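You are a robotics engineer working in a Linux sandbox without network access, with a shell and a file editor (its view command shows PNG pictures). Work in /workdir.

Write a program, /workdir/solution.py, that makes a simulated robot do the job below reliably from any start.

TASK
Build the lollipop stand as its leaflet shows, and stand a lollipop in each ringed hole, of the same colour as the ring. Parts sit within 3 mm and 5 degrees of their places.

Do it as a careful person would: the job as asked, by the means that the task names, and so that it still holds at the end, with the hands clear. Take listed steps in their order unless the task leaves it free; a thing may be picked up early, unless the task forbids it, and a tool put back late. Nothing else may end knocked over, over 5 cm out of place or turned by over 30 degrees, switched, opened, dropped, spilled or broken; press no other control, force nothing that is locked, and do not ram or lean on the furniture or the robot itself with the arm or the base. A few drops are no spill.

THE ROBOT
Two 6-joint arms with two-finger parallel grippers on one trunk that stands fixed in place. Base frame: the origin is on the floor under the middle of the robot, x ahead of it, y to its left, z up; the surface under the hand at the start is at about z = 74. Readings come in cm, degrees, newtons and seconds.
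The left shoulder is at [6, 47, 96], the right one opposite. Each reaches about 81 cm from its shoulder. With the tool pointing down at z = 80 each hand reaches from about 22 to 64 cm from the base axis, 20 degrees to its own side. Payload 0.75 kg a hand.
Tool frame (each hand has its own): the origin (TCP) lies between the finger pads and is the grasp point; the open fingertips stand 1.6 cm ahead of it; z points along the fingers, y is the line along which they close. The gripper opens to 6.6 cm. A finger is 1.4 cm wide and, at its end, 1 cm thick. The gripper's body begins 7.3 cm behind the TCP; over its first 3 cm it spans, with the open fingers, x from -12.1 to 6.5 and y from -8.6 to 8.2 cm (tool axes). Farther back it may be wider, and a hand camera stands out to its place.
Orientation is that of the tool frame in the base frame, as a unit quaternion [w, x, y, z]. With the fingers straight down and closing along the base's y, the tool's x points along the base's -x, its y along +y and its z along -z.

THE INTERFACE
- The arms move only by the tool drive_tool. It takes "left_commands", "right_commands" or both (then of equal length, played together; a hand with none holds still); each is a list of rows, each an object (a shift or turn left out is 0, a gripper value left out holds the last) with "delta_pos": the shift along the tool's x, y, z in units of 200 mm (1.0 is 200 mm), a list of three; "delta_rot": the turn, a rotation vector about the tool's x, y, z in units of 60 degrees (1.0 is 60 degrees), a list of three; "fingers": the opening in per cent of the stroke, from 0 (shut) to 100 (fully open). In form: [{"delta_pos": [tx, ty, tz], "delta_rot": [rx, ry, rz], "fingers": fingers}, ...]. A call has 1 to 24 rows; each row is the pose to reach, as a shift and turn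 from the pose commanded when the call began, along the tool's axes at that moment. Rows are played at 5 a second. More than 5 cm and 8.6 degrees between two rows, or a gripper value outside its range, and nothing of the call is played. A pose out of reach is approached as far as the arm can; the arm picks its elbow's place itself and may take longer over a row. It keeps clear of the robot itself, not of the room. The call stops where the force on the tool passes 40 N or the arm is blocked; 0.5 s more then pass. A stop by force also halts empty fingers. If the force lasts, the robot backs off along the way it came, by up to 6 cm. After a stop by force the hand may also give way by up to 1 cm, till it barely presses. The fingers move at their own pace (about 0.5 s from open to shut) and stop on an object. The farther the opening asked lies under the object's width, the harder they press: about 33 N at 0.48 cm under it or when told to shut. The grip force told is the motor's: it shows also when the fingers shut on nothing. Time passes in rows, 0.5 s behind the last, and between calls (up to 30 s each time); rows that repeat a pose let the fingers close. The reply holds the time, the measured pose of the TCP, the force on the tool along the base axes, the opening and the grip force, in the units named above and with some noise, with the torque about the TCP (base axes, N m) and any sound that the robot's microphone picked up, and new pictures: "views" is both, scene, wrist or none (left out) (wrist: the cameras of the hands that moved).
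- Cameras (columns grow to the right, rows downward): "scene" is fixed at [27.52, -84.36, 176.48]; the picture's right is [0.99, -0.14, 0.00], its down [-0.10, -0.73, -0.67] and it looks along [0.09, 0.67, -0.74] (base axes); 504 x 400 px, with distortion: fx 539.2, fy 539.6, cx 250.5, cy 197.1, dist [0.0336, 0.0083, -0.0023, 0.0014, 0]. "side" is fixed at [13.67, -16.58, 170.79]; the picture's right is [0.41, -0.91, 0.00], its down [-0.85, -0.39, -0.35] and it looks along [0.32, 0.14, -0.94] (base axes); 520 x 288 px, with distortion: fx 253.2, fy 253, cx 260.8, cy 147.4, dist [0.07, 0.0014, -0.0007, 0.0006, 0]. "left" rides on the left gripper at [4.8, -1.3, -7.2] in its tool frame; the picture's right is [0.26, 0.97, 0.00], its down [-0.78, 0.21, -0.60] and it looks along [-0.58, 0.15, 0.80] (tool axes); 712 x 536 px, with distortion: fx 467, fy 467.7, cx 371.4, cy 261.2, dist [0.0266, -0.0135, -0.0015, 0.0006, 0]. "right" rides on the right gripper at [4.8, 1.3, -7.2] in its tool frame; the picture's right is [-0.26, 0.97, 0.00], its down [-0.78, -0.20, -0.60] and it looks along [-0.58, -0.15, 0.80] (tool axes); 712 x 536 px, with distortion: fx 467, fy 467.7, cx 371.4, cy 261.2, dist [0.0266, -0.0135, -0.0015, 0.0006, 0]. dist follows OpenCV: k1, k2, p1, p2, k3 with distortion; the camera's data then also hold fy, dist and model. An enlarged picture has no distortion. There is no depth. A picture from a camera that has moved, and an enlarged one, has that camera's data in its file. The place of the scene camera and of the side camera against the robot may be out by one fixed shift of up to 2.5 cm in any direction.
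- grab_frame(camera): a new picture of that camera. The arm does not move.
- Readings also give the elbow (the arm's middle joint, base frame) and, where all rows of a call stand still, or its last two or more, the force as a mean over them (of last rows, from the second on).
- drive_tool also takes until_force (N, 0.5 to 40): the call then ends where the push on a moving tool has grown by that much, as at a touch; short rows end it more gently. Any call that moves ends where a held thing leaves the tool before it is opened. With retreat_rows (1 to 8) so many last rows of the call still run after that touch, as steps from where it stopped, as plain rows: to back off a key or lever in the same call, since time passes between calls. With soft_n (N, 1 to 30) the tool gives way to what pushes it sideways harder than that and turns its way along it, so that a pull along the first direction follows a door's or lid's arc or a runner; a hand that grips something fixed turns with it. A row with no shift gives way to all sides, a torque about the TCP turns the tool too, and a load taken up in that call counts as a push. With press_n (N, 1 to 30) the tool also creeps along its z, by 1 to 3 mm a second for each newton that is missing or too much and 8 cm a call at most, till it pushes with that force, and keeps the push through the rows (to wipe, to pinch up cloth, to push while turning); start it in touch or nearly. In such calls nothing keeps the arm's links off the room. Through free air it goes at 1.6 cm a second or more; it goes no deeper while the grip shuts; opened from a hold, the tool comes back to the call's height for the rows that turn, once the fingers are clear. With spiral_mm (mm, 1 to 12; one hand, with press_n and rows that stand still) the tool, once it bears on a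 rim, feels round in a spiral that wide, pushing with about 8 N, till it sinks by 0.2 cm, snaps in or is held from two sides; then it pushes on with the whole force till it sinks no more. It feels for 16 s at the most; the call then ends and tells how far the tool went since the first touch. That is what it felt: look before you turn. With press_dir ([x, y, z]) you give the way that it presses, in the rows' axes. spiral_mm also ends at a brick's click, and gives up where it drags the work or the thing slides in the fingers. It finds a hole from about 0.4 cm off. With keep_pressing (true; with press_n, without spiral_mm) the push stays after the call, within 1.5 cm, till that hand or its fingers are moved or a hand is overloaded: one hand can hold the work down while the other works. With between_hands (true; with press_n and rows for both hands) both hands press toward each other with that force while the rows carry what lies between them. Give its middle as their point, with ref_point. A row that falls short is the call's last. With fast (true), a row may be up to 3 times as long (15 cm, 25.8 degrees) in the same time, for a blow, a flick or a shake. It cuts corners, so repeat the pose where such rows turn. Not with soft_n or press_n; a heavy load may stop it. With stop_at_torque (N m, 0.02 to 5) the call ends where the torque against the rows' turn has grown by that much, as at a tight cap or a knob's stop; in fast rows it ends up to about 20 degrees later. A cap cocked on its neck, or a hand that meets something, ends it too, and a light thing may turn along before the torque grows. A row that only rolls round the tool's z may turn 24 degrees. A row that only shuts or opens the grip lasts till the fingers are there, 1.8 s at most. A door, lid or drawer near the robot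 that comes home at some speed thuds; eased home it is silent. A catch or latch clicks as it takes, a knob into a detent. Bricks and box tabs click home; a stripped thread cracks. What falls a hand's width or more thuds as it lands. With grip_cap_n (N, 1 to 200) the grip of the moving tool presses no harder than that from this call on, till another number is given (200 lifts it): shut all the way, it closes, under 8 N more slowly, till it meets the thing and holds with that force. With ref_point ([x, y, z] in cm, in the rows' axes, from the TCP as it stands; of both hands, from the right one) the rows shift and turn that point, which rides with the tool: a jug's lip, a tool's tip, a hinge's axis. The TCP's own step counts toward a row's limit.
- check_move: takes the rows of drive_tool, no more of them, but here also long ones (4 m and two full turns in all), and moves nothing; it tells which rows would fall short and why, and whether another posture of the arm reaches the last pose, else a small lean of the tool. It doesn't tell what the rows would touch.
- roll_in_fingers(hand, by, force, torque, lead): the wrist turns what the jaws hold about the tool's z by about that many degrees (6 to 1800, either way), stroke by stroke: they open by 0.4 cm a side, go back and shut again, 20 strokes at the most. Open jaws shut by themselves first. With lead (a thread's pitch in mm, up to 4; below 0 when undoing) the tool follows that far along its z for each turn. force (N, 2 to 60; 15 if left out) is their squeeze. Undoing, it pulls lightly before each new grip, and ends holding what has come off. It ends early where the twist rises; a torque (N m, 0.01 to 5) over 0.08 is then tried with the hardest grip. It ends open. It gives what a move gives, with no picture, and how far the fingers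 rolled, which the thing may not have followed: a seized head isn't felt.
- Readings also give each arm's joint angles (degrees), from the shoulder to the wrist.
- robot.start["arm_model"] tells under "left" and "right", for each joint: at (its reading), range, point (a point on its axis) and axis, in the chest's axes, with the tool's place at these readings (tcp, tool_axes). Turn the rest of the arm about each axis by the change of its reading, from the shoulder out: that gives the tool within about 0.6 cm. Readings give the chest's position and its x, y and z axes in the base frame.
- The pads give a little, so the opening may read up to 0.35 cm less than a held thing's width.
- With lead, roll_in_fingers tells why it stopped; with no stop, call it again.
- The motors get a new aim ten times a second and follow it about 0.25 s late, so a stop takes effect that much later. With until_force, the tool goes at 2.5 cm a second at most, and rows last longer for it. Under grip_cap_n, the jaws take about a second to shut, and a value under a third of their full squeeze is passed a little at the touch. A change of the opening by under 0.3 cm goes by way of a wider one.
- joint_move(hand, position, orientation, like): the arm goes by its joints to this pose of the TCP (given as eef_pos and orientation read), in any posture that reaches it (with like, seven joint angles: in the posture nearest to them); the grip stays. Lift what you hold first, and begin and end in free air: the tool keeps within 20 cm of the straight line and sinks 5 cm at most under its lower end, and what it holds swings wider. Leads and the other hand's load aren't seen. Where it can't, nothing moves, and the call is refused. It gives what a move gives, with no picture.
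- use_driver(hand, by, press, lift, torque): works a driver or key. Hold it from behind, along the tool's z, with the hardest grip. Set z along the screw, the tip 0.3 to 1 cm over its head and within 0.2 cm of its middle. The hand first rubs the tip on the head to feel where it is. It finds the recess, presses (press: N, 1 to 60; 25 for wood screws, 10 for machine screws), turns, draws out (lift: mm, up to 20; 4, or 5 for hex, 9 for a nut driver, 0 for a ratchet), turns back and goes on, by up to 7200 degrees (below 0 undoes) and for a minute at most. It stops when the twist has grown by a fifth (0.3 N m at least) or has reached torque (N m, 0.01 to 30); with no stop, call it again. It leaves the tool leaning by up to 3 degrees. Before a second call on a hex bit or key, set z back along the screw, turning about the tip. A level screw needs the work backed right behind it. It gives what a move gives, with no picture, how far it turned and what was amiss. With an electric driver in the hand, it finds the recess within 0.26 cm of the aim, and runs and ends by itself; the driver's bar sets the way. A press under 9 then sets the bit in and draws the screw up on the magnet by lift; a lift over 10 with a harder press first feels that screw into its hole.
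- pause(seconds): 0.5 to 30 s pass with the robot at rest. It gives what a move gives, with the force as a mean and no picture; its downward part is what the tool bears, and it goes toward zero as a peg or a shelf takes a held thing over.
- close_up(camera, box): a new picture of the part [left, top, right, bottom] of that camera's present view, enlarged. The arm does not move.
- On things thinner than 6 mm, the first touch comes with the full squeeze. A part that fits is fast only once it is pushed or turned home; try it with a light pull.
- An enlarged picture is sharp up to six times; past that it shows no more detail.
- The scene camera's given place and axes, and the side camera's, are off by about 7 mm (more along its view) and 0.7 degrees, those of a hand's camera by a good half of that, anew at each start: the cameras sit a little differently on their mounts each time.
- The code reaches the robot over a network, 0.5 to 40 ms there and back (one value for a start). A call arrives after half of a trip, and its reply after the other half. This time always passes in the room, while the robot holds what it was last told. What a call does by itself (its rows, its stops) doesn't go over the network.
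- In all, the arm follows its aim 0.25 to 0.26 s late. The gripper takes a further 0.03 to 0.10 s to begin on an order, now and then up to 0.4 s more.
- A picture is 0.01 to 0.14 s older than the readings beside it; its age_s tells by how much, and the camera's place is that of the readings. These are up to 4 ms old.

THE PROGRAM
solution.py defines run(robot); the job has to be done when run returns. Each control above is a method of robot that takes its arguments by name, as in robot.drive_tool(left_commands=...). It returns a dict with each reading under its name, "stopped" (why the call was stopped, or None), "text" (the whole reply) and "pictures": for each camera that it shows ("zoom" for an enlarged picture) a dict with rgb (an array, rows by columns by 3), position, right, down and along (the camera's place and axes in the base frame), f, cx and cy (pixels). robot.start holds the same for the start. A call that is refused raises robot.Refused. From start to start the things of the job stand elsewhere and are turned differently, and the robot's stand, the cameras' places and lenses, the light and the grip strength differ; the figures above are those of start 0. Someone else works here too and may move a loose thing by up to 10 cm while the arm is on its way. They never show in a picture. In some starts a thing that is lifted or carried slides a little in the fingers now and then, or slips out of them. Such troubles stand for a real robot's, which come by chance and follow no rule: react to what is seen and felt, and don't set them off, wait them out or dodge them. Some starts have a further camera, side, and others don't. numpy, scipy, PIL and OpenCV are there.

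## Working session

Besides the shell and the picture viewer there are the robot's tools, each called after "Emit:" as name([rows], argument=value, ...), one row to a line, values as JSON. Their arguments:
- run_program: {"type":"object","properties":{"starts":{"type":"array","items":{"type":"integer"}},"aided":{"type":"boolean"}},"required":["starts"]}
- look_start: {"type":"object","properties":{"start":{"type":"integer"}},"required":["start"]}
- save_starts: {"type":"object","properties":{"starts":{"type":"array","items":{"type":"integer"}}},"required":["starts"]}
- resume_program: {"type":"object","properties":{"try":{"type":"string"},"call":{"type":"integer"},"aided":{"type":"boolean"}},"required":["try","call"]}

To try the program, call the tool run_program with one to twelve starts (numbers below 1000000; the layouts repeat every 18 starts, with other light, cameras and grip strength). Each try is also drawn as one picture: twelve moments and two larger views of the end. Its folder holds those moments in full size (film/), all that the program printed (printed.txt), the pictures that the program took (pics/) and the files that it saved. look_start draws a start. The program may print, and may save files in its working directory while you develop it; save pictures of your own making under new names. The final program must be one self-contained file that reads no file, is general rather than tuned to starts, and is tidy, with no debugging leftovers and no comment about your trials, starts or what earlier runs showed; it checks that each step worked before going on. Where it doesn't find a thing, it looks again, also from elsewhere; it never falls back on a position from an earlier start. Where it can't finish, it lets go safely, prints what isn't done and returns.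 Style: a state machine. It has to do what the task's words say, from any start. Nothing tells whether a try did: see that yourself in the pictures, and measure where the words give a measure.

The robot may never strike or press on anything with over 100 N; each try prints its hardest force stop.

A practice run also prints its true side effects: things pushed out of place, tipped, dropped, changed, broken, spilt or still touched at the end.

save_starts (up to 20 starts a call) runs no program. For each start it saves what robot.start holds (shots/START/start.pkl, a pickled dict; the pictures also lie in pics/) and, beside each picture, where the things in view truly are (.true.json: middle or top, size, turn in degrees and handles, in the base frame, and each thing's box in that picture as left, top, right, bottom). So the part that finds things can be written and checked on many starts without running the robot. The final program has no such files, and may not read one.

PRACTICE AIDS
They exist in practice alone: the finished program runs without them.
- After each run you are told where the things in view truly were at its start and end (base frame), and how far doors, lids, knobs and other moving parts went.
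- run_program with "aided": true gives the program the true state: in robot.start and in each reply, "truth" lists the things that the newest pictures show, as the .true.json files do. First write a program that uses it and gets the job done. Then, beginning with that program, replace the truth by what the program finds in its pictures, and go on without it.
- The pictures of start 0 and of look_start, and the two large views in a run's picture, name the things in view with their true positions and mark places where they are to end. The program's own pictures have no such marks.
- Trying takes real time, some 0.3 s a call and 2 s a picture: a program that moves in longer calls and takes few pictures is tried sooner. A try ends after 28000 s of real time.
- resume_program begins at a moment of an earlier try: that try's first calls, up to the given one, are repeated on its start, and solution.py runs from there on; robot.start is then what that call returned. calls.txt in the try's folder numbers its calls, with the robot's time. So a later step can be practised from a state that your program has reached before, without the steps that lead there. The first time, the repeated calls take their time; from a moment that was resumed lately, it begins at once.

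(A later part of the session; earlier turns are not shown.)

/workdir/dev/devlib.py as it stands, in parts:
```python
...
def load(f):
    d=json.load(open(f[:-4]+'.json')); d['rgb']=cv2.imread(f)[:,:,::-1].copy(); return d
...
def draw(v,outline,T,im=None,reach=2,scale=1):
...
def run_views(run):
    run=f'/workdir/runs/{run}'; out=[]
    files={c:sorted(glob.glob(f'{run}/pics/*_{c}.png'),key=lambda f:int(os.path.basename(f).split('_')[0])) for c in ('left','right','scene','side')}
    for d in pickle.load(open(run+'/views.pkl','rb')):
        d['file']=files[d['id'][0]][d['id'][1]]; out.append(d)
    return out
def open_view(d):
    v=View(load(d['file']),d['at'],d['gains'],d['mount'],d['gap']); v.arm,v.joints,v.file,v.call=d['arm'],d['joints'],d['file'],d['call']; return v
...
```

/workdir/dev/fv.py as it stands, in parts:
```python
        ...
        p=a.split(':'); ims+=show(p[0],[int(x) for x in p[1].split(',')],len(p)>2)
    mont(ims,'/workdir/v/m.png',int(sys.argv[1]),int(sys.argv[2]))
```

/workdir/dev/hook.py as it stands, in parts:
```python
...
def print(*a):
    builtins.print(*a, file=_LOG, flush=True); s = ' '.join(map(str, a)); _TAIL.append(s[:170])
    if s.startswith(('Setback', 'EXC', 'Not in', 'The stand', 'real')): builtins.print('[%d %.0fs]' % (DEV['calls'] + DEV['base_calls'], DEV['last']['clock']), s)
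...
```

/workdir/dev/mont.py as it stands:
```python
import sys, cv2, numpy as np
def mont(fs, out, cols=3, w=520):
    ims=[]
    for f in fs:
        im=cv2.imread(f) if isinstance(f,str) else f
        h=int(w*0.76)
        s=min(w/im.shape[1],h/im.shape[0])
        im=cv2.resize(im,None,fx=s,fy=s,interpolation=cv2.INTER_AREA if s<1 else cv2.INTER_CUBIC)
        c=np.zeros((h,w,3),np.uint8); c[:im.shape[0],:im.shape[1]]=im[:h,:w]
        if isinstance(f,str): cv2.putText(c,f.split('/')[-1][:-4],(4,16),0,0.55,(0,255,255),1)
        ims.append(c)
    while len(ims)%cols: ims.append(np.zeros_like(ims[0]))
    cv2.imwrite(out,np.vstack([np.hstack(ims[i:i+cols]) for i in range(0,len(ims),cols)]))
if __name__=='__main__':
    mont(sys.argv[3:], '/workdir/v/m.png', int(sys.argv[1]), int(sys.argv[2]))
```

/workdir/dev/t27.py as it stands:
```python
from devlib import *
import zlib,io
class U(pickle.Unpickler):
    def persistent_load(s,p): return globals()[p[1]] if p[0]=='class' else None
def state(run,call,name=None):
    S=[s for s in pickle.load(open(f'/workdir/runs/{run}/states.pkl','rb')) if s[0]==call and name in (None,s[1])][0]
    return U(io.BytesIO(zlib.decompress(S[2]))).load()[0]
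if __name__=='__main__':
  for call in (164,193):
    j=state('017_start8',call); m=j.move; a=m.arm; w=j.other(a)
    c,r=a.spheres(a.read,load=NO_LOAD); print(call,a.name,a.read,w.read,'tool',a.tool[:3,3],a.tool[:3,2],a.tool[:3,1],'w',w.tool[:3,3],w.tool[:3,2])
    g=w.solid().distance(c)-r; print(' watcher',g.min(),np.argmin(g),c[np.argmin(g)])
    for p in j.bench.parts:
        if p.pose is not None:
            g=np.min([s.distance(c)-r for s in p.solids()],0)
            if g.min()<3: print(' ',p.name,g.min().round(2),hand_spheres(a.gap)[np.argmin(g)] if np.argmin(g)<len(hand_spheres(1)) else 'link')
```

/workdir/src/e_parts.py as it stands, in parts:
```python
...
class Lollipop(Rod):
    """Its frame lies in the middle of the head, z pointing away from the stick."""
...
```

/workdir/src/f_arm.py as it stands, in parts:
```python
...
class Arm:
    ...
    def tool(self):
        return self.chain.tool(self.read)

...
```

Emit:
run_program(starts=[73,75,80,88,56,59])

```text
start 73: the program ran to its end; ended at 749 s after 303 calls; force stops 0; side effects: none; picture: runs/022_start73/film.png
truly, at the start (base frame, cm): stand post middle [36.7, -20.5, 79.5], turned -76.0 degrees; stand post middle [38.4, -27.3, 79.5], turned -76.0 degrees; stand shelf middle [35.2, -0.7, 74.9], turned -89.0 degrees; lollipop sign middle [46.5, -21.7, 80.7], turned -76.0 degrees; purple lollipop middle [57.9, -11.2, 74.9], turned -27.0 degrees; blue lollipop middle [38.0, 32.1, 74.9], turned -123.0 degrees; pink lollipop middle [49.8, 33.8, 74.9], turned -108.0 degrees; red lollipop middle [64.0, 30.9, 74.9], turned -22.0 degrees; yellow lollipop middle [55.3, 13.6, 74.9], turned 75.0 degrees; green lollipop middle [32.4, 14.5, 74.9], turned -135.0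 degrees; orange lollipop middle [32.8, 22.9, 76.0], turned -88.0 degrees; brown lollipop middle [43.4, 19.7, 78.8], turned -129.0 degrees; parts holder middle [41.9, -22.8, 75.0], turned -76.0 degrees; stand base middle [46.8, 1.5, 75.3], turned -90.0 degrees; lollipop holder middle [46.8, 23.0, 75.0], turned -90.0 degrees; green toffee middle [38.5, -37.5, 75.2], turned -89.0 degrees
truly, at the end (base frame, cm): stand post middle [50.3, -7.1, 80.1], turned 0.0 degrees; stand post middle [50.3, 10.2, 80.1], turned -102.0 degrees; stand shelf middle [50.2, 1.6, 84.5], turned -90.0 degrees; lollipop sign middle [52.1, 1.6, 90.1], turned -90.0 degrees; purple lollipop middle [49.8, 6.7, 88.4], turned 99.0 degrees; blue lollipop middle [49.2, 1.3, 88.4], turned 107.0 degrees; pink lollipop middle [49.4, -3.8, 88.4], turned 76.0 degrees; red lollipop middle [43.2, 8.8, 79.2], turned -41.0 degrees; yellow lollipop middle [43.2, 4.0, 79.2], turned 62.0 degrees; green lollipop middle [43.2, -1.0, 79.2], turned 104.0 degrees; orange lollipop middle [43.4, -6.0, 79.2], turned -121.0 degrees; green toffee middle [37.3, -48.0, 75.2], turned 76.0 degrees; folded orange t-shirt middle [47.0, 49.5, 77.1], turned -89.0 degrees; green toffee middle [38.6, -53.0, 75.2], turned -107.0 degrees; purple toffee middle [36.6, -57.6, 75.2], turned 167.0 degrees; purple toffee middle [37.2, -42.9, 75.2], turned 171.0 degrees
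[303 748s] The stand is built and filled.
filled 11
[303 748s] real 840 s, cpu 102 s

start 75: the program ran to its end; ended at 800 s after 328 calls; force stops 0; side effects: none; picture: runs/022_start75/film.png
truly, at the start (base frame, cm): stand post middle [44.5, -22.7, 79.5], turned -105.0 degrees; stand post middle [42.7, -29.5, 79.5], turned -105.0 degrees; stand shelf middle [29.3, -3.5, 74.9], turned -90.0 degrees; lollipop sign middle [52.5, -28.5, 80.7], turned -105.0 degrees; purple lollipop middle [51.9, 8.7, 74.9], turned -78.0 degrees; blue lollipop middle [28.5, 11.7, 74.9], turned 60.0 degrees; pink lollipop middle [47.4, 25.9, 74.9], turned 111.0 degrees; red lollipop middle [38.4, 21.3, 78.8], turned -176.0 degrees; yellow lollipop middle [37.9, 26.6, 74.9], turned -95.0 degrees; green lollipop middle [54.3, 0.6, 74.9], turned -53.0 degrees; orange lollipop middle [30.3, -22.4, 74.9], turned 117.0 degrees; brown lollipop middle [38.4, 14.7, 78.8], turned -129.0 degrees; stand base middle [41.8, -3.5, 75.3], turned -90.0 degrees; parts holder middle [47.9, -27.3, 75.0], turned -105.0 degrees; lollipop holder middle [41.8, 18.0, 75.0], turned -90.0 degrees; green toffee middle [33.5, -42.5, 75.2], turned -89.0 degrees
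truly, at the end (base frame, cm): stand post middle [45.3, 5.1, 80.1], turned -10.0 degrees; stand post middle [45.3, -12.0, 80.1], turned -112.0 degrees; stand shelf middle [45.2, -3.4, 84.5], turned -90.0 degrees; lollipop sign middle [47.1, -3.5, 90.1], turned -90.0 degrees; purple lollipop middle [44.4, 1.6, 88.4], turned -163.0 degrees; blue lollipop middle [44.1, -3.4, 88.4], turned 89.0 degrees; pink lollipop middle [44.7, -8.2, 88.4], turned 83.0 degrees; red lollipop middle [38.3, 3.9, 79.2], turned -166.0 degrees; yellow lollipop middle [38.2, -1.1, 79.2], turned 47.0 degrees; green lollipop middle [38.3, -5.9, 79.2], turned 52.0 degrees; orange lollipop middle [37.9, -11.0, 79.2], turned 49.0 degrees; folded orange t-shirt middle [42.0, 44.5, 77.1], turned -89.0 degrees; green toffee middle [39.5, -48.7, 75.2], turned -96.0 degrees; purple toffee middle [39.9, -53.9, 75.2], turned 134.0 degrees; purple toffee middle [32.0, -48.0, 75.2], turned 172.0 degrees; green toffee middle [32.1, -53.1, 75.2], turned 77.0 degrees
[328 800s] The stand is built and filled.
filled 11
[328 800s] real 868 s, cpu 103 s

start 80: the program ran to its end; ended at 682 s after 271 calls; force stops 0; side effects: none; picture: runs/022_start80/film.png
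truly, at the start (base frame, cm): stand post middle [36.4, -28.6, 79.5], turned -89.0 degrees; stand post middle [36.6, -35.5, 79.5], turned -89.0 degrees; stand shelf middle [33.6, -5.4, 74.9], turned -93.0 degrees; lollipop sign middle [45.8, -31.9, 80.7], turned -89.0 degrees; purple lollipop middle [55.2, -27.9, 74.9], turned -127.0 degrees; blue lollipop middle [62.8, 19.4, 74.9], turned 166.0 degrees; pink lollipop middle [58.3, 1.0, 74.9], turned -14.0 degrees; red lollipop middle [33.0, 16.2, 74.9], turned -28.0 degrees; yellow lollipop middle [32.6, 24.1, 74.9], turned 141.0 degrees; green lollipop middle [39.2, 23.9, 74.9], turned 121.0 degrees; orange lollipop middle [55.9, 26.2, 74.9], turned -5.0 degrees; stand base middle [46.8, -8.5, 75.3], turned -90.0 degrees; parts holder middle [41.0, -32.0, 75.0], turned -89.0 degrees; brown lollipop middle [43.4, 9.7, 78.8], turned -129.0 degrees; lollipop holder middle [46.8, 13.0, 75.0], turned -90.0 degrees; green toffee middle [38.5, -47.5, 75.2], turned -89.0 degrees
truly, at the end (base frame, cm): stand post middle [50.3, -17.1, 80.1], turned 133.0 degrees; stand post middle [50.3, 0.1, 80.1], turned 1.0 degrees; stand shelf middle [50.3, -8.4, 84.5], turned -90.0 degrees; lollipop sign middle [51.4, -8.3, 90.1], turned -90.0 degrees; purple lollipop middle [49.7, -3.7, 88.4], turned 94.0 degrees; blue lollipop middle [49.2, -8.7, 88.4], turned 91.0 degrees; pink lollipop middle [49.4, -13.8, 88.4], turned 93.0 degrees; red lollipop middle [43.1, -0.8, 79.2], turned 80.0 degrees; yellow lollipop middle [43.2, -6.1, 79.2], turned 63.0 degrees; green lollipop middle [43.2, -11.1, 79.2], turned 61.0 degrees; orange lollipop middle [43.2, -16.0, 79.2], turned 48.0 degrees; purple toffee middle [37.4, -52.7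, 75.2], turned 171.0 degrees; green toffee middle [39.0, -47.3, 75.2], turned -90.0 degrees; green toffee middle [37.5, -57.8, 75.2], turned 76.0 degrees; green toffee middle [45.0, -53.5, 75.2], turned -97.0 degrees; folded orange t-shirt middle [47.0, 39.5, 77.1], turned -89.0 degrees
[271 682s] The stand is built and filled.
filled 11
[271 682s] real 796 s, cpu 99 s

start 88: the program ran to its end; ended at 496 s after 191 calls; force stops 0; side effects: lo purple is still touched; picture: runs/022_start88/film.png
truly, at the start (base frame, cm): stand post middle [42.8, -26.9, 79.5], turned -98.0 degrees; stand post middle [41.9, -33.9, 79.5], turned -98.0 degrees; stand shelf middle [32.8, -11.0, 74.9], turned -96.0 degrees; lollipop sign middle [51.5, -31.7, 80.7], turned -98.0 degrees; purple lollipop middle [59.2, -6.9, 75.0], turned -90.0 degrees; blue lollipop middle [31.3, 21.2, 74.9], turned -45.0 degrees; pink lollipop middle [45.3, 24.4, 74.9], turned -160.0 degrees; red lollipop middle [31.4, 7.2, 74.9], turned -33.0 degrees; yellow lollipop middle [52.6, 24.2, 74.9], turned -146.0 degrees; green lollipop middle [58.7, -16.2, 74.9], turned 162.0 degrees; orange lollipop middle [66.0, 22.7, 74.9], turned -142.0 degrees; stand base middle [46.8, -8.5, 75.3], turned -90.0 degrees; brown lollipop middle [43.4, 9.7, 78.8], turned -129.0 degrees; parts holder middle [46.8, -31.0, 75.0], turned -98.0 degrees; lollipop holder middle [46.8, 13.0, 75.0], turned -90.0 degrees; lollipop leaflet middle [73.2, -8.5, 87.3], turned -90.0 degrees
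truly, at the end (base frame, cm): stand post middle [50.5, 0.1, 80.1], turned -18.0 degrees; stand post middle [50.4, -17.1, 80.1], turned 142.0 degrees; stand shelf middle [50.6, -8.5, 84.5], turned -90.0 degrees; lollipop sign middle [52.7, -8.4, 90.1], turned -90.0 degrees; purple lollipop middle [49.8, -4.6, 91.8], turned 73.0 degrees; blue lollipop middle [50.1, -8.2, 88.4], turned 88.0 degrees; pink lollipop middle [50.1, -13.7, 88.4], turned 47.0 degrees; red lollipop middle [31.4, 7.2, 74.9], turned -33.0 degrees; yellow lollipop middle [52.6, 24.2, 74.9], turned -146.0 degrees; green lollipop middle [60.9, -42.8, 74.9], turned -158.0 degrees; orange lollipop middle [66.0, 22.7, 74.9], turned -142.0 degrees; stand base middle [46.8, -8.5, 75.3], turned -90.0 degrees; brown lollipop middle [43.4, 9.7, 78.8], turned -129.0 degrees; lollipop holder middle [46.8, 13.0, 75.0], turned -90.0 degrees; lollipop leaflet middle [73.2, -8.5, 87.3], turned -90.0 degrees; folded orange t-shirt middle [47.0, 39.5, 77.1], turned -89.0 degrees
[166 438s] Setback: the tip of the blue lollipop is not to be seen.
[191 496s] Setback: the shelf is not where it was.
filled 6
[191 496s] real 612 s, cpu 86 s

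start 56: the program ran to its end; ended at 564 s after 212 calls; force stops 1, the hardest at 42 N; side effects: lo blue is still touched; picture: runs/022_start56/film.png
truly, at the start (base frame, cm): stand post middle [48.7, -29.6, 79.5], turned -94.0 degrees; stand post middle [48.1, -36.5, 79.5], turned -94.0 degrees; stand shelf middle [34.3, -15.3, 74.9], turned 89.0 degrees; lollipop sign middle [57.6, -33.8, 80.7], turned -94.0 degrees; purple lollipop middle [28.7, 18.9, 74.7], turned 70.0 degrees; blue lollipop middle [46.6, 23.1, 74.9], turned -115.0 degrees; pink lollipop middle [60.7, 13.5, 74.9], turned 175.0 degrees; red lollipop middle [65.6, 23.5, 74.9], turned 12.0 degrees; yellow lollipop middle [33.5, 24.5, 74.9], turned 87.0 degrees; green lollipop middle [59.5, -2.8, 74.9], turned -148.0 degrees; orange lollipop middle [30.8, 5.9, 74.9], turned 178.0 degrees; stand base middle [46.8, -8.5, 75.3], turned -90.0 degrees; brown lollipop middle [43.4, 9.7, 78.8], turned -129.0 degrees; lollipop holder middle [46.8, 13.0, 75.0], turned -90.0 degrees; parts holder middle [52.9, -33.4, 75.0], turned -94.0 degrees; folded orange t-shirt middle [47.0, 39.5, 77.1], turned -89.0 degrees
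truly, at the end (base frame, cm): stand post middle [50.3, -17.1, 80.1], turned 116.0 degrees; stand post middle [50.3, 0.1, 80.1], turned -11.0 degrees; stand shelf middle [50.3, -8.4, 84.5], turned -90.0 degrees; lollipop sign middle [52.0, -8.4, 90.1], turned -90.0 degrees; purple lollipop middle [28.7, 18.9, 74.7], turned 70.0 degrees; blue lollipop middle [49.9, -6.2, 89.8], turned 72.0 degrees; pink lollipop middle [49.4, -13.7, 88.4], turned 128.0 degrees; red lollipop middle [65.6, 23.5, 74.9], turned 12.0 degrees; yellow lollipop middle [33.5, 24.5, 74.9], turned 87.0 degrees; green lollipop middle [57.3, 26.6, 74.9], turned -50.0 degrees; orange lollipop middle [30.8, 5.9, 74.9], turned 178.0 degrees; stand base middle [46.8, -8.5, 75.3], turned -90.0 degrees; brown lollipop middle [43.4, 9.7, 78.8], turned -129.0 degrees; lollipop leaflet middle [73.2, -8.5, 87.3], turned -90.0 degrees; lollipop holder middle [46.8, 13.0, 75.0], turned -90.0 degrees; purple toffee middle [37.0, -53.0, 75.2], turned 172.0 degrees
[114 325s] Setback: the right arm stopped (stopped in row 7 (right hand): the force on the tool passed its limit at 42 N (the readings are from after the stop); the commanded pose is now the measured one).
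[212 564s] Setback: the tip of the blue lollipop is not to be seen.
filled 5
[212 564s] real 699 s, cpu 110 s

start 59: the program ran to its end; ended at 779 s after 304 calls; force stops 0; side effects: none; picture: runs/022_start59/film.png
truly, at the start (base frame, cm): stand post middle [38.3, -19.1, 79.5], turned -95.0 degrees; stand post middle [37.6, -26.1, 79.5], turned -95.0 degrees; stand shelf middle [35.0, 1.1, 74.9], turned -99.0 degrees; lollipop sign middle [47.1, -23.5, 80.7], turned -95.0 degrees; purple lollipop middle [50.8, 16.2, 74.9], turned 81.0 degrees; blue lollipop middle [30.7, 31.0, 74.9], turned -133.0 degrees; pink lollipop middle [53.9, 30.9, 74.9], turned -106.0 degrees; red lollipop middle [63.8, 30.6, 74.9], turned 79.0 degrees; yellow lollipop middle [59.7, 8.2, 74.9], turned -172.0 degrees; green lollipop middle [57.4, -0.8, 74.9], turned -146.0 degrees; orange lollipop middle [42.8, 32.1, 74.9], turned -126.0 degrees; brown lollipop middle [43.4, 19.7, 78.8], turned -129.0 degrees; lollipop holder middle [46.8, 23.0, 75.0], turned -90.0 degrees; stand base middle [46.8, 1.5, 75.3], turned -90.0 degrees; parts holder middle [42.4, -23.1, 75.0], turned -95.0 degrees; folded orange t-shirt middle [47.0, 49.5, 77.1], turned -89.0 degrees
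truly, at the end (base frame, cm): stand post middle [50.3, -7.1, 80.1], turned -155.0 degrees; stand post middle [50.3, 10.1, 80.1], turned -74.0 degrees; stand shelf middle [50.2, 1.5, 84.5], turned -90.0 degrees; lollipop sign middle [51.9, 1.6, 90.1], turned -90.0 degrees; purple lollipop middle [49.4, 6.5, 88.4], turned 92.0 degrees; blue lollipop middle [49.8, 1.4, 88.4], turned 92.0 degrees; pink lollipop middle [49.7, -3.3, 88.4], turned 87.0 degrees; red lollipop middle [42.9, 9.0, 79.2], turned 76.0 degrees; yellow lollipop middle [43.3, 3.9, 79.2], turned 72.0 degrees; green lollipop middle [43.2, -0.9, 79.2], turned 80.0 degrees; orange lollipop middle [43.0, -5.8, 79.2], turned 57.0 degrees; green toffee middle [38.5, -53.1, 75.2], turned -106.0 degrees; folded orange t-shirt middle [47.0, 49.5, 77.1], turned -89.0 degrees; green toffee middle [37.1, -48.1, 75.2], turned 77.0 degrees; purple toffee middle [36.5, -57.7, 75.2], turned 168.0 degrees; purple toffee middle [44.9, -48.9, 75.2], turned 134.0 degrees
[304 780s] The stand is built and filled.
filled 11
[304 780s] real 841 s, cpu 114 s
```

```bash
cd /workdir; cp -r src dev/src_022; sed -n '/\[10[0-9] .*approach/,/\[135 /p' runs/022_start56/log.txt | cut -c1-210 | head -40; echo ....; tail -n 28 runs/022_start56/log.txt | cut -c1-200
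```

```text
[108 307s] approach ('shelf', 'right', 1.0, 'seat', 'h0')
     fit25 shelf turn [-0.3  0.  -0.1] move [-0.01  0.05  0.09] blue 36/36 pink 36/36 purple 36/36 rim 83/83
[112 321s] grasp 
Setback: the right arm stopped (stopped in row 7 (right hand): the force on the tool passed its limit at 42 N (the readings are from after the stop); the commanded pose is now the measured one).
[114 325s] recover 
[116 327s] survey 
     home? post [0.06 0.02 0.01] 0.721827826877272
     home? post [ 0.07  0.01 -0.09] 0.7545598111904384
[135 365s] find_parts 
....
     fit53 shelf turn [ 0. -0. -0.] move [-0.01  0.02  0.06] blue 13/13 pink 32/32 rim 14/15
     fit54 pink lollipop turn [ 1.1 -1.4  0. ] move [0.18 0.13 0.1 ] head 37/43 stick 27/30
     home? pink lollipop [0.03 0.01 0.11] 1.8032552114524754
[198 529s] choose 
[198 529s] approach ('blue lollipop', 'left', 1.2, 'seat', 'h0')
     fit55 blue lollipop turn [ 0.5  1.1 -0. ] move [-0.01  0.01 -0.01] head 36/48 stick 38/38 tip 6/6
[202 540s] grasp 
     miss [-0.02 -0.08 -0.04] F [-2.7, 2.8, 1.2]
     gap 2.59
     fit56 blue lollipop turn [-1.3 -5.3 -0. ] move [ 0.07  0.02 -0.22] head 17/23 stick 12/18 tip 1/2
[206 547s] carry 
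[208 556s] line_up 
     fit57 blue lollipop turn [ 0.3 -0.8  0. ] move [-0.01  0.01  0.1 ] head 17/23 stick 16/20 tip 0/3
     fit58 shelf turn [-0.  -0.  -0.1] move [0.09 0.12 0.03] blue 17/17 pink 22/22 rim 12/12
     tip at [ 1.75 -1.13  0.  ] beside [ 0.3   0.85 -0.  ] pitch 83.1 [0.06 0.03 0.53]
     fit59 blue lollipop turn [-0.5 -1.6  0. ] move [-0.01  0.    0.02] head 17/23 stick 15/20 tip 2/3
     fit60 shelf turn [-0.  -0.   0.1] move [-0.01  0.02  0.03] blue 18/18 pink 21/21 rim 11/12
     tip at [ 1.41 -0.8   0.  ] beside [ 0.3   0.85 -0.  ] pitch 84.7 [0.05 0.03 0.55]
     fit61 blue lollipop turn [ 0.3 -6.4  0.1] move [0.05 0.02 0.07] head 20/23 stick 23/33 tip 3/5
     fit62 shelf turn [-0. -0.  0.] move [-0.15 -0.05  0.03] blue 19/28 rim 8/9
     tip at [-1.46  1.75  0.  ] beside [ 0.3   0.85 -0.  ] pitch 91.1 [0.1  0.05 0.62]
     fit63 blue lollipop turn [ 1.9  8.6 -0.1] move [-0.01  0.02  0.03] head 17/24 stick 34/36 tip 2/6
     fit64 shelf turn [-0.  -0.   0.1] move [ 0.24 -0.03  0.06] blue 31/31 rim 8/8
     tip at [0.81 1.9  0.  ] beside [ 0.3   0.85 -0.  ] pitch 82.5 [0.08 0.07 0.66]
Setback: the tip of the blue lollipop is not to be seen.
[212 564s] recover 
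[212 564s] finish 
real 699 s, cpu 110 s
```

View /workdir/runs/022_start80/film.png

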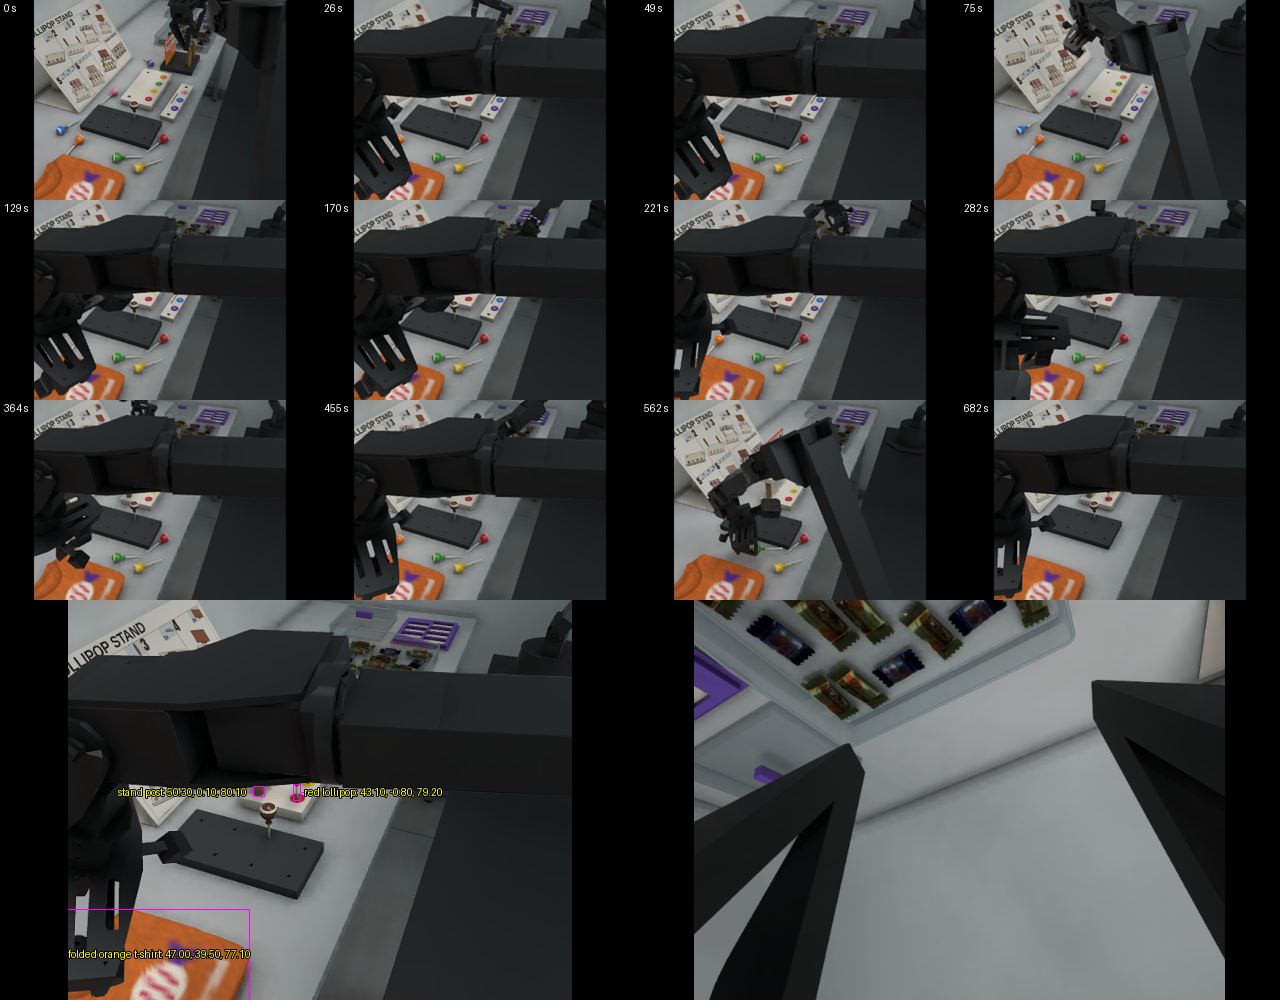

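```bash
cd /workdir/dev; cat > last.py <<'E'
"""last.py COLS WIDTH RUN[:i,j] ... : the last (or given) views of runs"""
from devlib import *
ims=[]
for a in sys.argv[3:]:
    r,*idx=a.split(':'); V=run_views(r)
    for i in (map(int,idx[0].split(',')) if idx else [-2]):
        im=cv2.imread(V[i]['file']); cv2.putText(im,f"{r[4:]} v{i%len(V)} c{V[i]['call']}",(4,22),0,0.8,(0,255,255),2); ims.append(im)
mont(ims,'/workdir/v/m.png',int(sys.argv[1]),int(sys.argv[2]))
E
rm -f ../v/m.png; python3 last.py 4 470 022_start80:-4,-3,-2,-1 022_start73:-4,-2 022_start75:-4,-2; cp ../v/m.png ../v/m2.png; python3 fv.py 3 620 022_start56:25,55,56,57,61,63; grep -B14 "Setback" ../runs/022_start88/log.txt | cut -c1-170
```

```text
[160 418s] carry 
[162 429s] line_up 
     fit55 blue lollipop turn [2.  7.2 0.1] move [-0.03 -0.03  0.07] head 22/26 stick 33/34 tip 6/6
     fit56 shelf turn [-0. -0.  0.] move [ 0.02 -0.    0.03] blue 30/32 rim 9/12
     tip at [1.45 0.21 0.  ] beside [ 0.3   0.85 -0.  ] pitch 79.2 [-0.1  -0.01  0.77]
     fit57 blue lollipop turn [0.4 1.5 0. ] move [-0.01  0.02  0.02] head 17/25 stick 25/32 tip 5/6
     fit58 shelf turn [-0.  -0.   0.1] move [ 0.01 -0.01  0.03] blue 32/36 rim 9/20
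     tip at [0.67 0.68 0.  ] beside [ 0.3   0.85 -0.  ] pitch 77.7 [-0.11  0.    0.79]
     fit59 blue lollipop turn [-1.1 -3.3  0. ] move [ 0.01  0.02 -0.02] head 19/25 stick 34/36 tip 4/6
     fit60 shelf turn [-0. -0.  0.] move [-0.04  0.    0.02] blue 33/36 rim 8/21
     tip at [-0.23  1.18  0.  ] beside [0.3  0.85 0.  ] pitch 81.0 [-0.09  0.02  0.77]
     fit61 blue lollipop turn [0.8 2.9 0. ] move [-0.03 -0.    0.05] head 16/25 stick 28/34 tip 4/6
     fit62 shelf turn [-0.  -0.  -0.1] move [-0.    0.01  0.03] blue 30/33 rim 8/16
     tip at [0.77 0.53 0.  ] beside [ 0.3   0.85 -0.  ] pitch 78.1 [-0.12  0.02  0.82]
Setback: the tip of the blue lollipop is not to be seen.
--
     fit68 shelf turn [-0. -0. -0.] move [-0.03 -0.02  0.05] blue 32/32 pink 14/14 rim 22/23
     fit69 blue lollipop turn [-0.8  3.9 -0. ] move [-0.5   0.12 -0.08] head 35/48 stick 27/30
     home? blue lollipop [-0.08  0.06 -0.06] 4.0165475336563485
[180 463s] choose 
[180 463s] approach ('purple lollipop', 'right', 0.5, 'seat', 'h0')
     fit70 purple lollipop turn [-1.3  1.2 -0. ] move [0.16 0.17 0.07] head 39/48 stick 38/38 tip 6/6
[184 476s] grasp 
     miss [-0.05 -0.1  -0.14] F [-0.1, 0.6, 0.8]
     gap 2.58
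     fit71 purple lollipop turn [  0.1 -35.1  -0.3] move [ 0.1  -0.01 -0.28] head 15/16 stick 9/25 tip 2/6
[188 483s] carry 
[190 494s] line_up 
     fit72 purple lollipop turn [-2.8  3.   0. ] move [-0.06 -0.03  0.19] head 14/16 stick 0/28 tip 3/6
     fit73 shelf turn [-0.   0.  -0.1] move [0.34 0.01 0.02] pink 0/8 purple 15/15 rim 0/4
Setback: the shelf is not where it was.
```

View /workdir/v/m2.png

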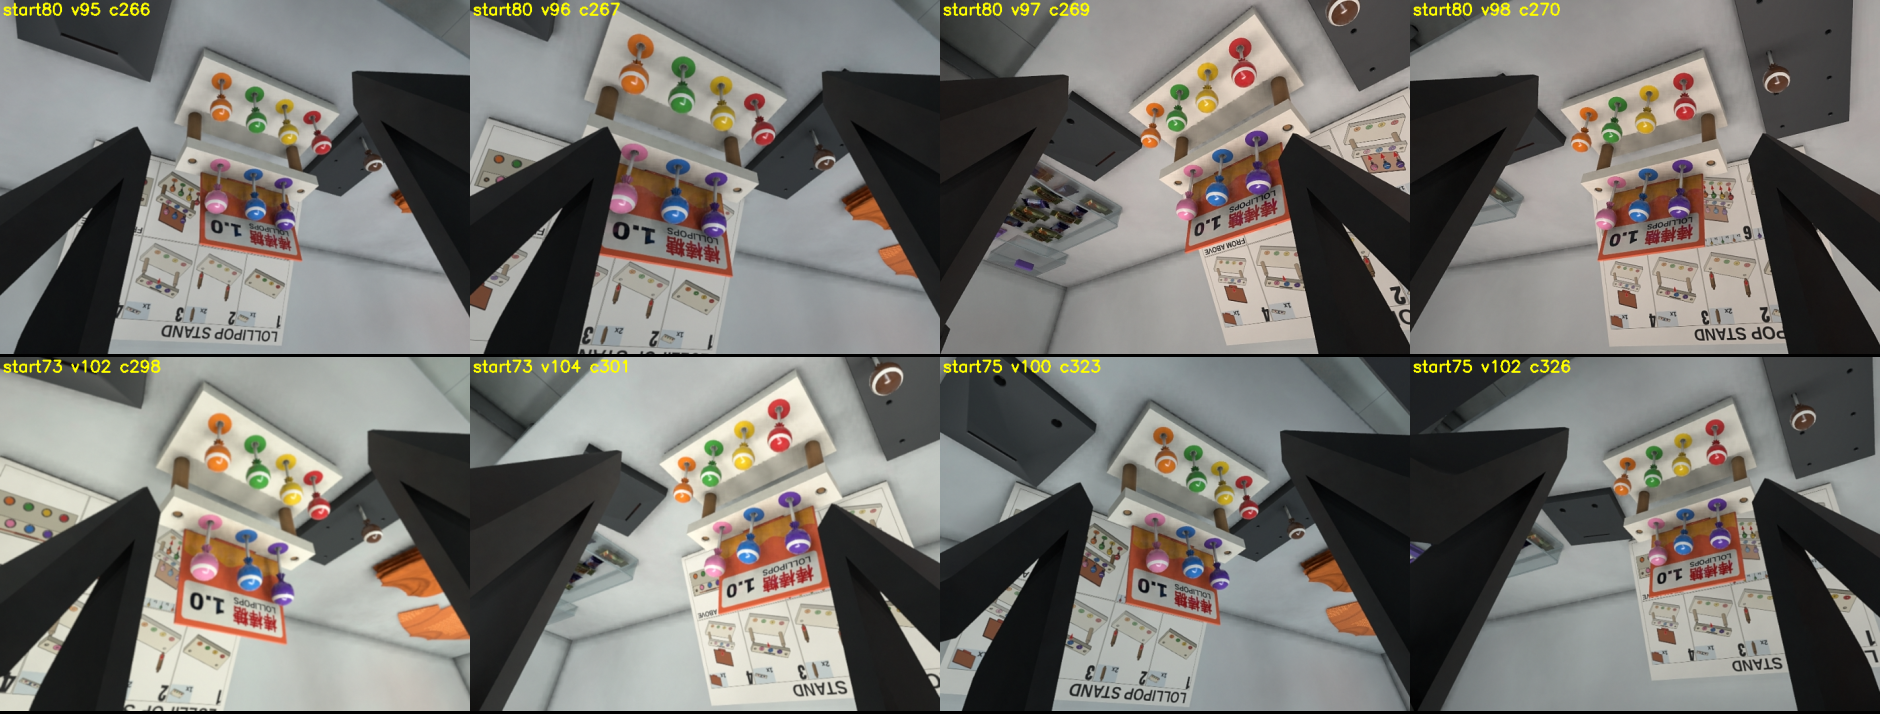

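View /workdir/v/m.png

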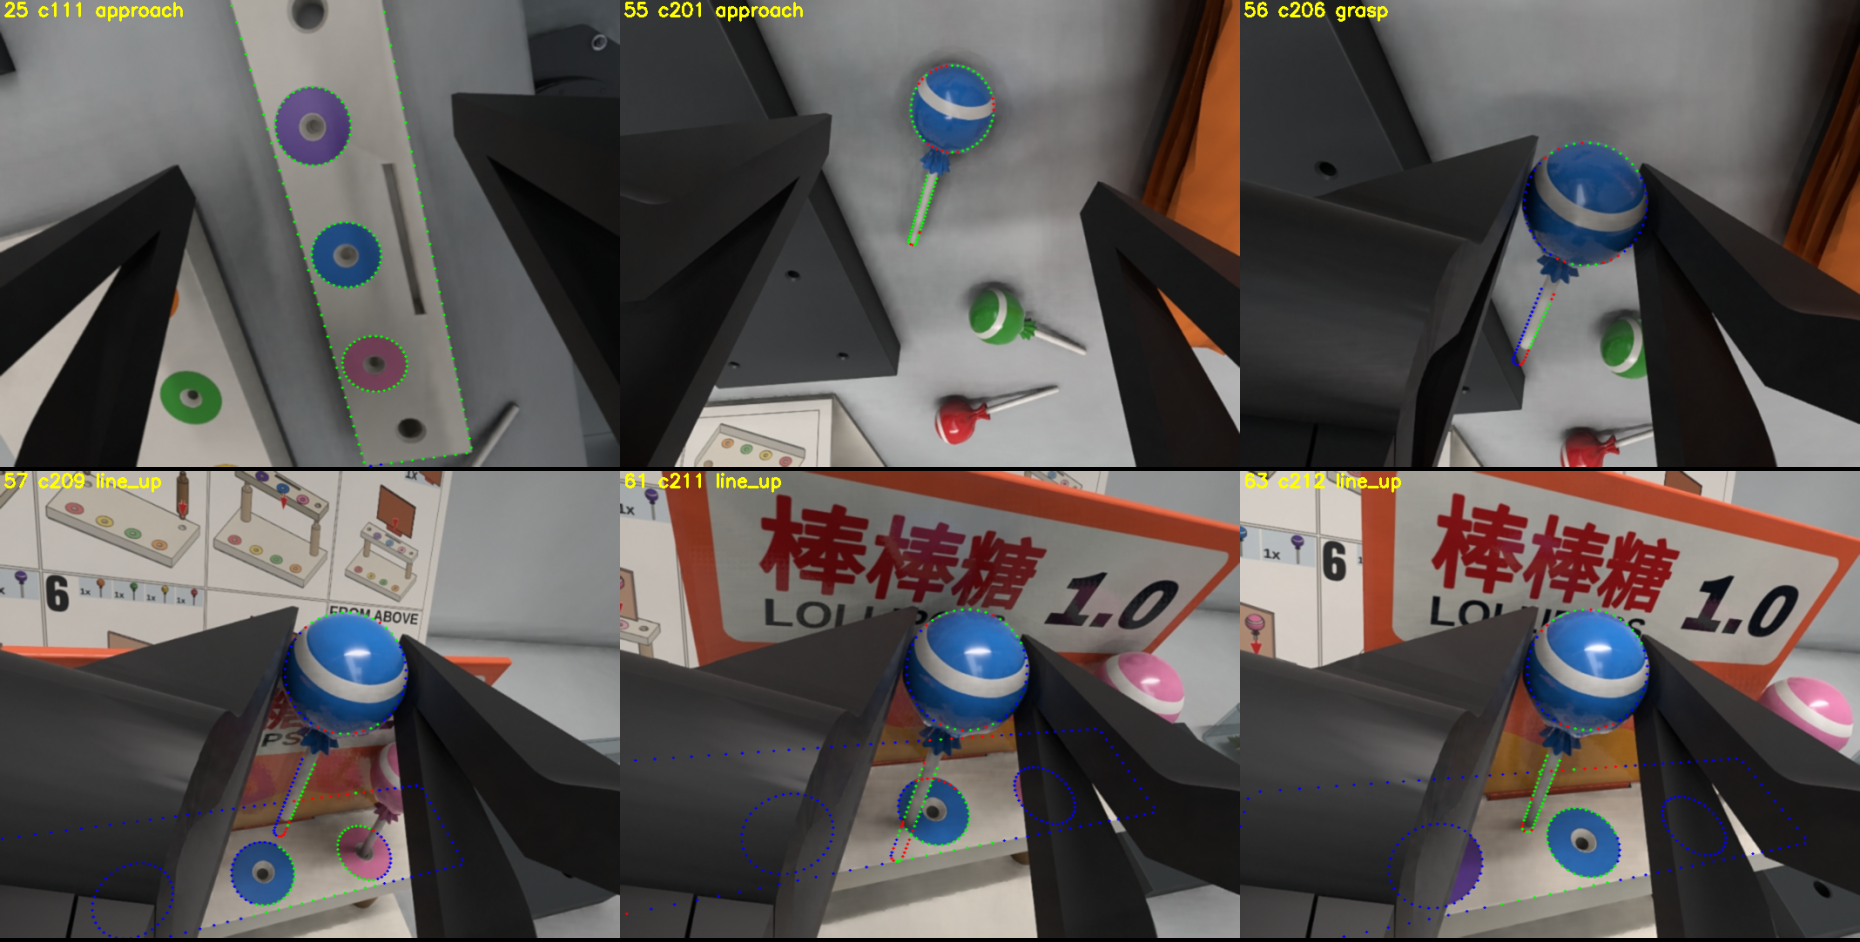

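```bash
cd /workdir/dev; cat > t56.py <<'E'
from t27 import *
r,c0,c1=sys.argv[1],int(sys.argv[2]),int(sys.argv[3])
L=pickle.load(open(f'/workdir/runs/{r}/log.pkl','rb')); j=state(r,c0); print('trail',[a.trail for a in j.arms])
for c,name,kw,rep in L:
    if c0<c<=c1 and 'cmd' in rep:
        n,cmd,read=rep['cmd']; a=j.arms[n=='left']
        print(c,n,len(kw[n+'_commands']),'read',read,'dq',cmd-read,'tool',a.chain.tool(read)[:3,3],'cmd',a.chain.tool(cmd)[:3,3],'F',rep[n+'_wrist_force'])
E
python3 t56.py 022_start56 206 212; python3 t56.py 022_start56 112 116; python3 t53.py 022_start73 022_start75 022_start80 022_start59 | tail -n 22
cat > t57.py <<'E'
from devlib import *
ims=[]
for r,i in (('022_start56',56),('022_start88',55),('022_start88',57),('022_start88',70),('022_start88',71),('022_start88',72)):
    f=pickle.load(open(f'/workdir/runs/{r}/fits.pkl','rb'))[i]; V={d['id']:d for d in run_views(r)}; vid,at=f['views'][0]
    v=open_view(V[vid]); v.at=at; im=draw(v,Lollipop(f['name'].split()[0]).outline,f['pose'])
    cv2.drawContours(im,cv2.findContours(v.clear,cv2.RETR_LIST,cv2.CHAIN_APPROX_NONE)[0],-1,(0,255,255),1); ims.append(im)
mont(ims,'/workdir/v/m.png',3,640)
E
rm -f ../v/m.png; python3 t57.py
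```

```text
trail [array([[ 0.18,  0.26, -0.15, -0.18, -0.2 , -0.14],
       [-0.13,  0.  , -0.  , -0.21,  0.31,  0.26]]), array([[ 0.  ,  0.15,  0.  ,  0.25,  0.08, -0.44],
       [-0.05,  0.  ,  0.35,  0.43,  0.  , -0.33]])]
208 left 13 read [-64.54  49.52  63.1  107.29  43.28  64.15] dq [-0.29  1.62 -0.11 -0.29 -0.01  0.07] tool [49.66 -7.75 97.38] cmd [49.4  -7.97 95.45] F [-2.4, 5.1, 4.9]
209 left 7 read [-64.99  47.74  68.23 113.02  44.83  58.04] dq [ 0.16  2.28  0.91 -1.62 -0.32  0.03] tool [48.7  -7.17 97.25] cmd [48.74 -6.66 93.51] F [0.0, -0.1, 8.5]
210 left 7 read [-65.1   48.07  68.3  113.34  45.38  57.84] dq [ 0.62  2.99  1.88 -1.88 -0.82 -0.43] tool [48.65 -7.14 96.98] cmd [48.89 -6.05 91.59] F [1.0, -4.3, 15.2]
211 left 7 read [-64.74  50.64  70.18 114.05  45.58  54.59] dq [ 0.57  1.67  1.12 -0.89 -0.23  0.08] tool [48.73 -6.39 92.81] cmd [49.02 -5.43 89.85] F [-0.7, -0.8, 8.7]
212 left 8 read [-63.97  52.59  71.11 122.25  50.95  47.72] dq [-0.47  1.16  0.76 -0.14  0.27  0.06] tool [49.48 -5.47 92.74] cmd [48.93 -5.46 90.91] F [0.3, -0.7, 3.1]
trail [array([[ 0.  ,  0.19, -0.14, -0.11,  0.  , -0.14],
       [-0.07,  0.  , -0.  ,  0.09,  0.31,  0.15]]), array([[ 0.  ,  0.44,  0.  ,  0.25,  0.08, -0.07],
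       [-0.24,  0.  , -0.25,  0.04,  0.41, -0.33]])]
113 right 7 read [ 53.44  42.08  84.09 -11.46  71.08 -29.05] dq [-0.99  2.48  1.22 -0.72 -1.07  0.96] tool [ 34.79 -13.83  77.6 ] cmd [ 34.79 -15.45  75.28] F [-1.9, 2.8, 24.4]
114 right 7 read [ 53.37  42.1   84.16 -11.43  71.46 -28.83] dq [0. 0. 0. 0. 0. 0.] tool [ 34.73 -14.01  77.6 ] cmd [ 34.73 -14.01  77.6 ] F [0.4, 0.7, 4.4]
115 right 2 read [ 53.37  42.09  84.15 -11.43  71.48 -28.83] dq [ 0.    0.01  0.   -0.   -0.01  0.  ] tool [ 34.73 -14.01  77.61] cmd [ 34.73 -14.01  77.6 ] F [0.5, 1.8, 2.7]
116 right 4 read [ 53.88  40.73  81.17 -10.86  76.49 -29.39] dq [ 0.35 -0.99 -0.41  0.16  0.09 -0.23] tool [ 34.68 -13.25  80.12] cmd [ 34.7  -12.65  81.04] F [-0.6, -0.5, -0.7]
 [ 0.07  0.01 -0.02  0.03 -0.06 -0.01]
 [-0.06 -0.01  0.07  0.06 -0.16  0.27]
 [ 0.02  0.02 -0.01  0.04 -0.01  0.06]
 [-0.11  0.43 -0.05 -0.01 -0.17 -0.15]
 [ 0.03 -0.03 -0.    0.04 -0.05  0.02]
 [ 0.25  0.1   0.07  0.1  -0.04  0.02]
 [ 0.05  0.06 -0.01  0.01 -0.08  0.06]]
grav 1 const [0 1 1 1 1 1] rms [0.15 0.23 0.3  0.27 0.25 0.31] fric [-0.24 -0.72 -0.44 -0.16 -0.14 -0.26] const [ 0.    0.18 -0.06 -0.05 -0.01  0.03]
[[ 0.    0.    0.    0.  ]
 [-0.14  0.23 -0.03  0.03]
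 [ 0.   -0.2   0.08 -0.08]
 [ 0.    0.   -0.16 -0.01]
 [ 0.    0.    0.07  0.08]
 [ 0.    0.    0.    0.07]]
[[-0.26  0.35 -0.08 -0.1  -0.21  0.11]
 [ 0.1  -0.02 -0.02  0.03 -0.05 -0.02]
 [-0.06  0.05  0.05  0.07 -0.18  0.31]
 [ 0.04 -0.   -0.01  0.04 -0.01  0.05]
 [-0.08  0.42 -0.06 -0.01 -0.15 -0.14]
 [ 0.06 -0.06  0.    0.04 -0.06  0.02]
 [ 0.27  0.12  0.06  0.11 -0.05  0.06]
 [ 0.08  0.04 -0.01  0.02 -0.08  0.05]]
```

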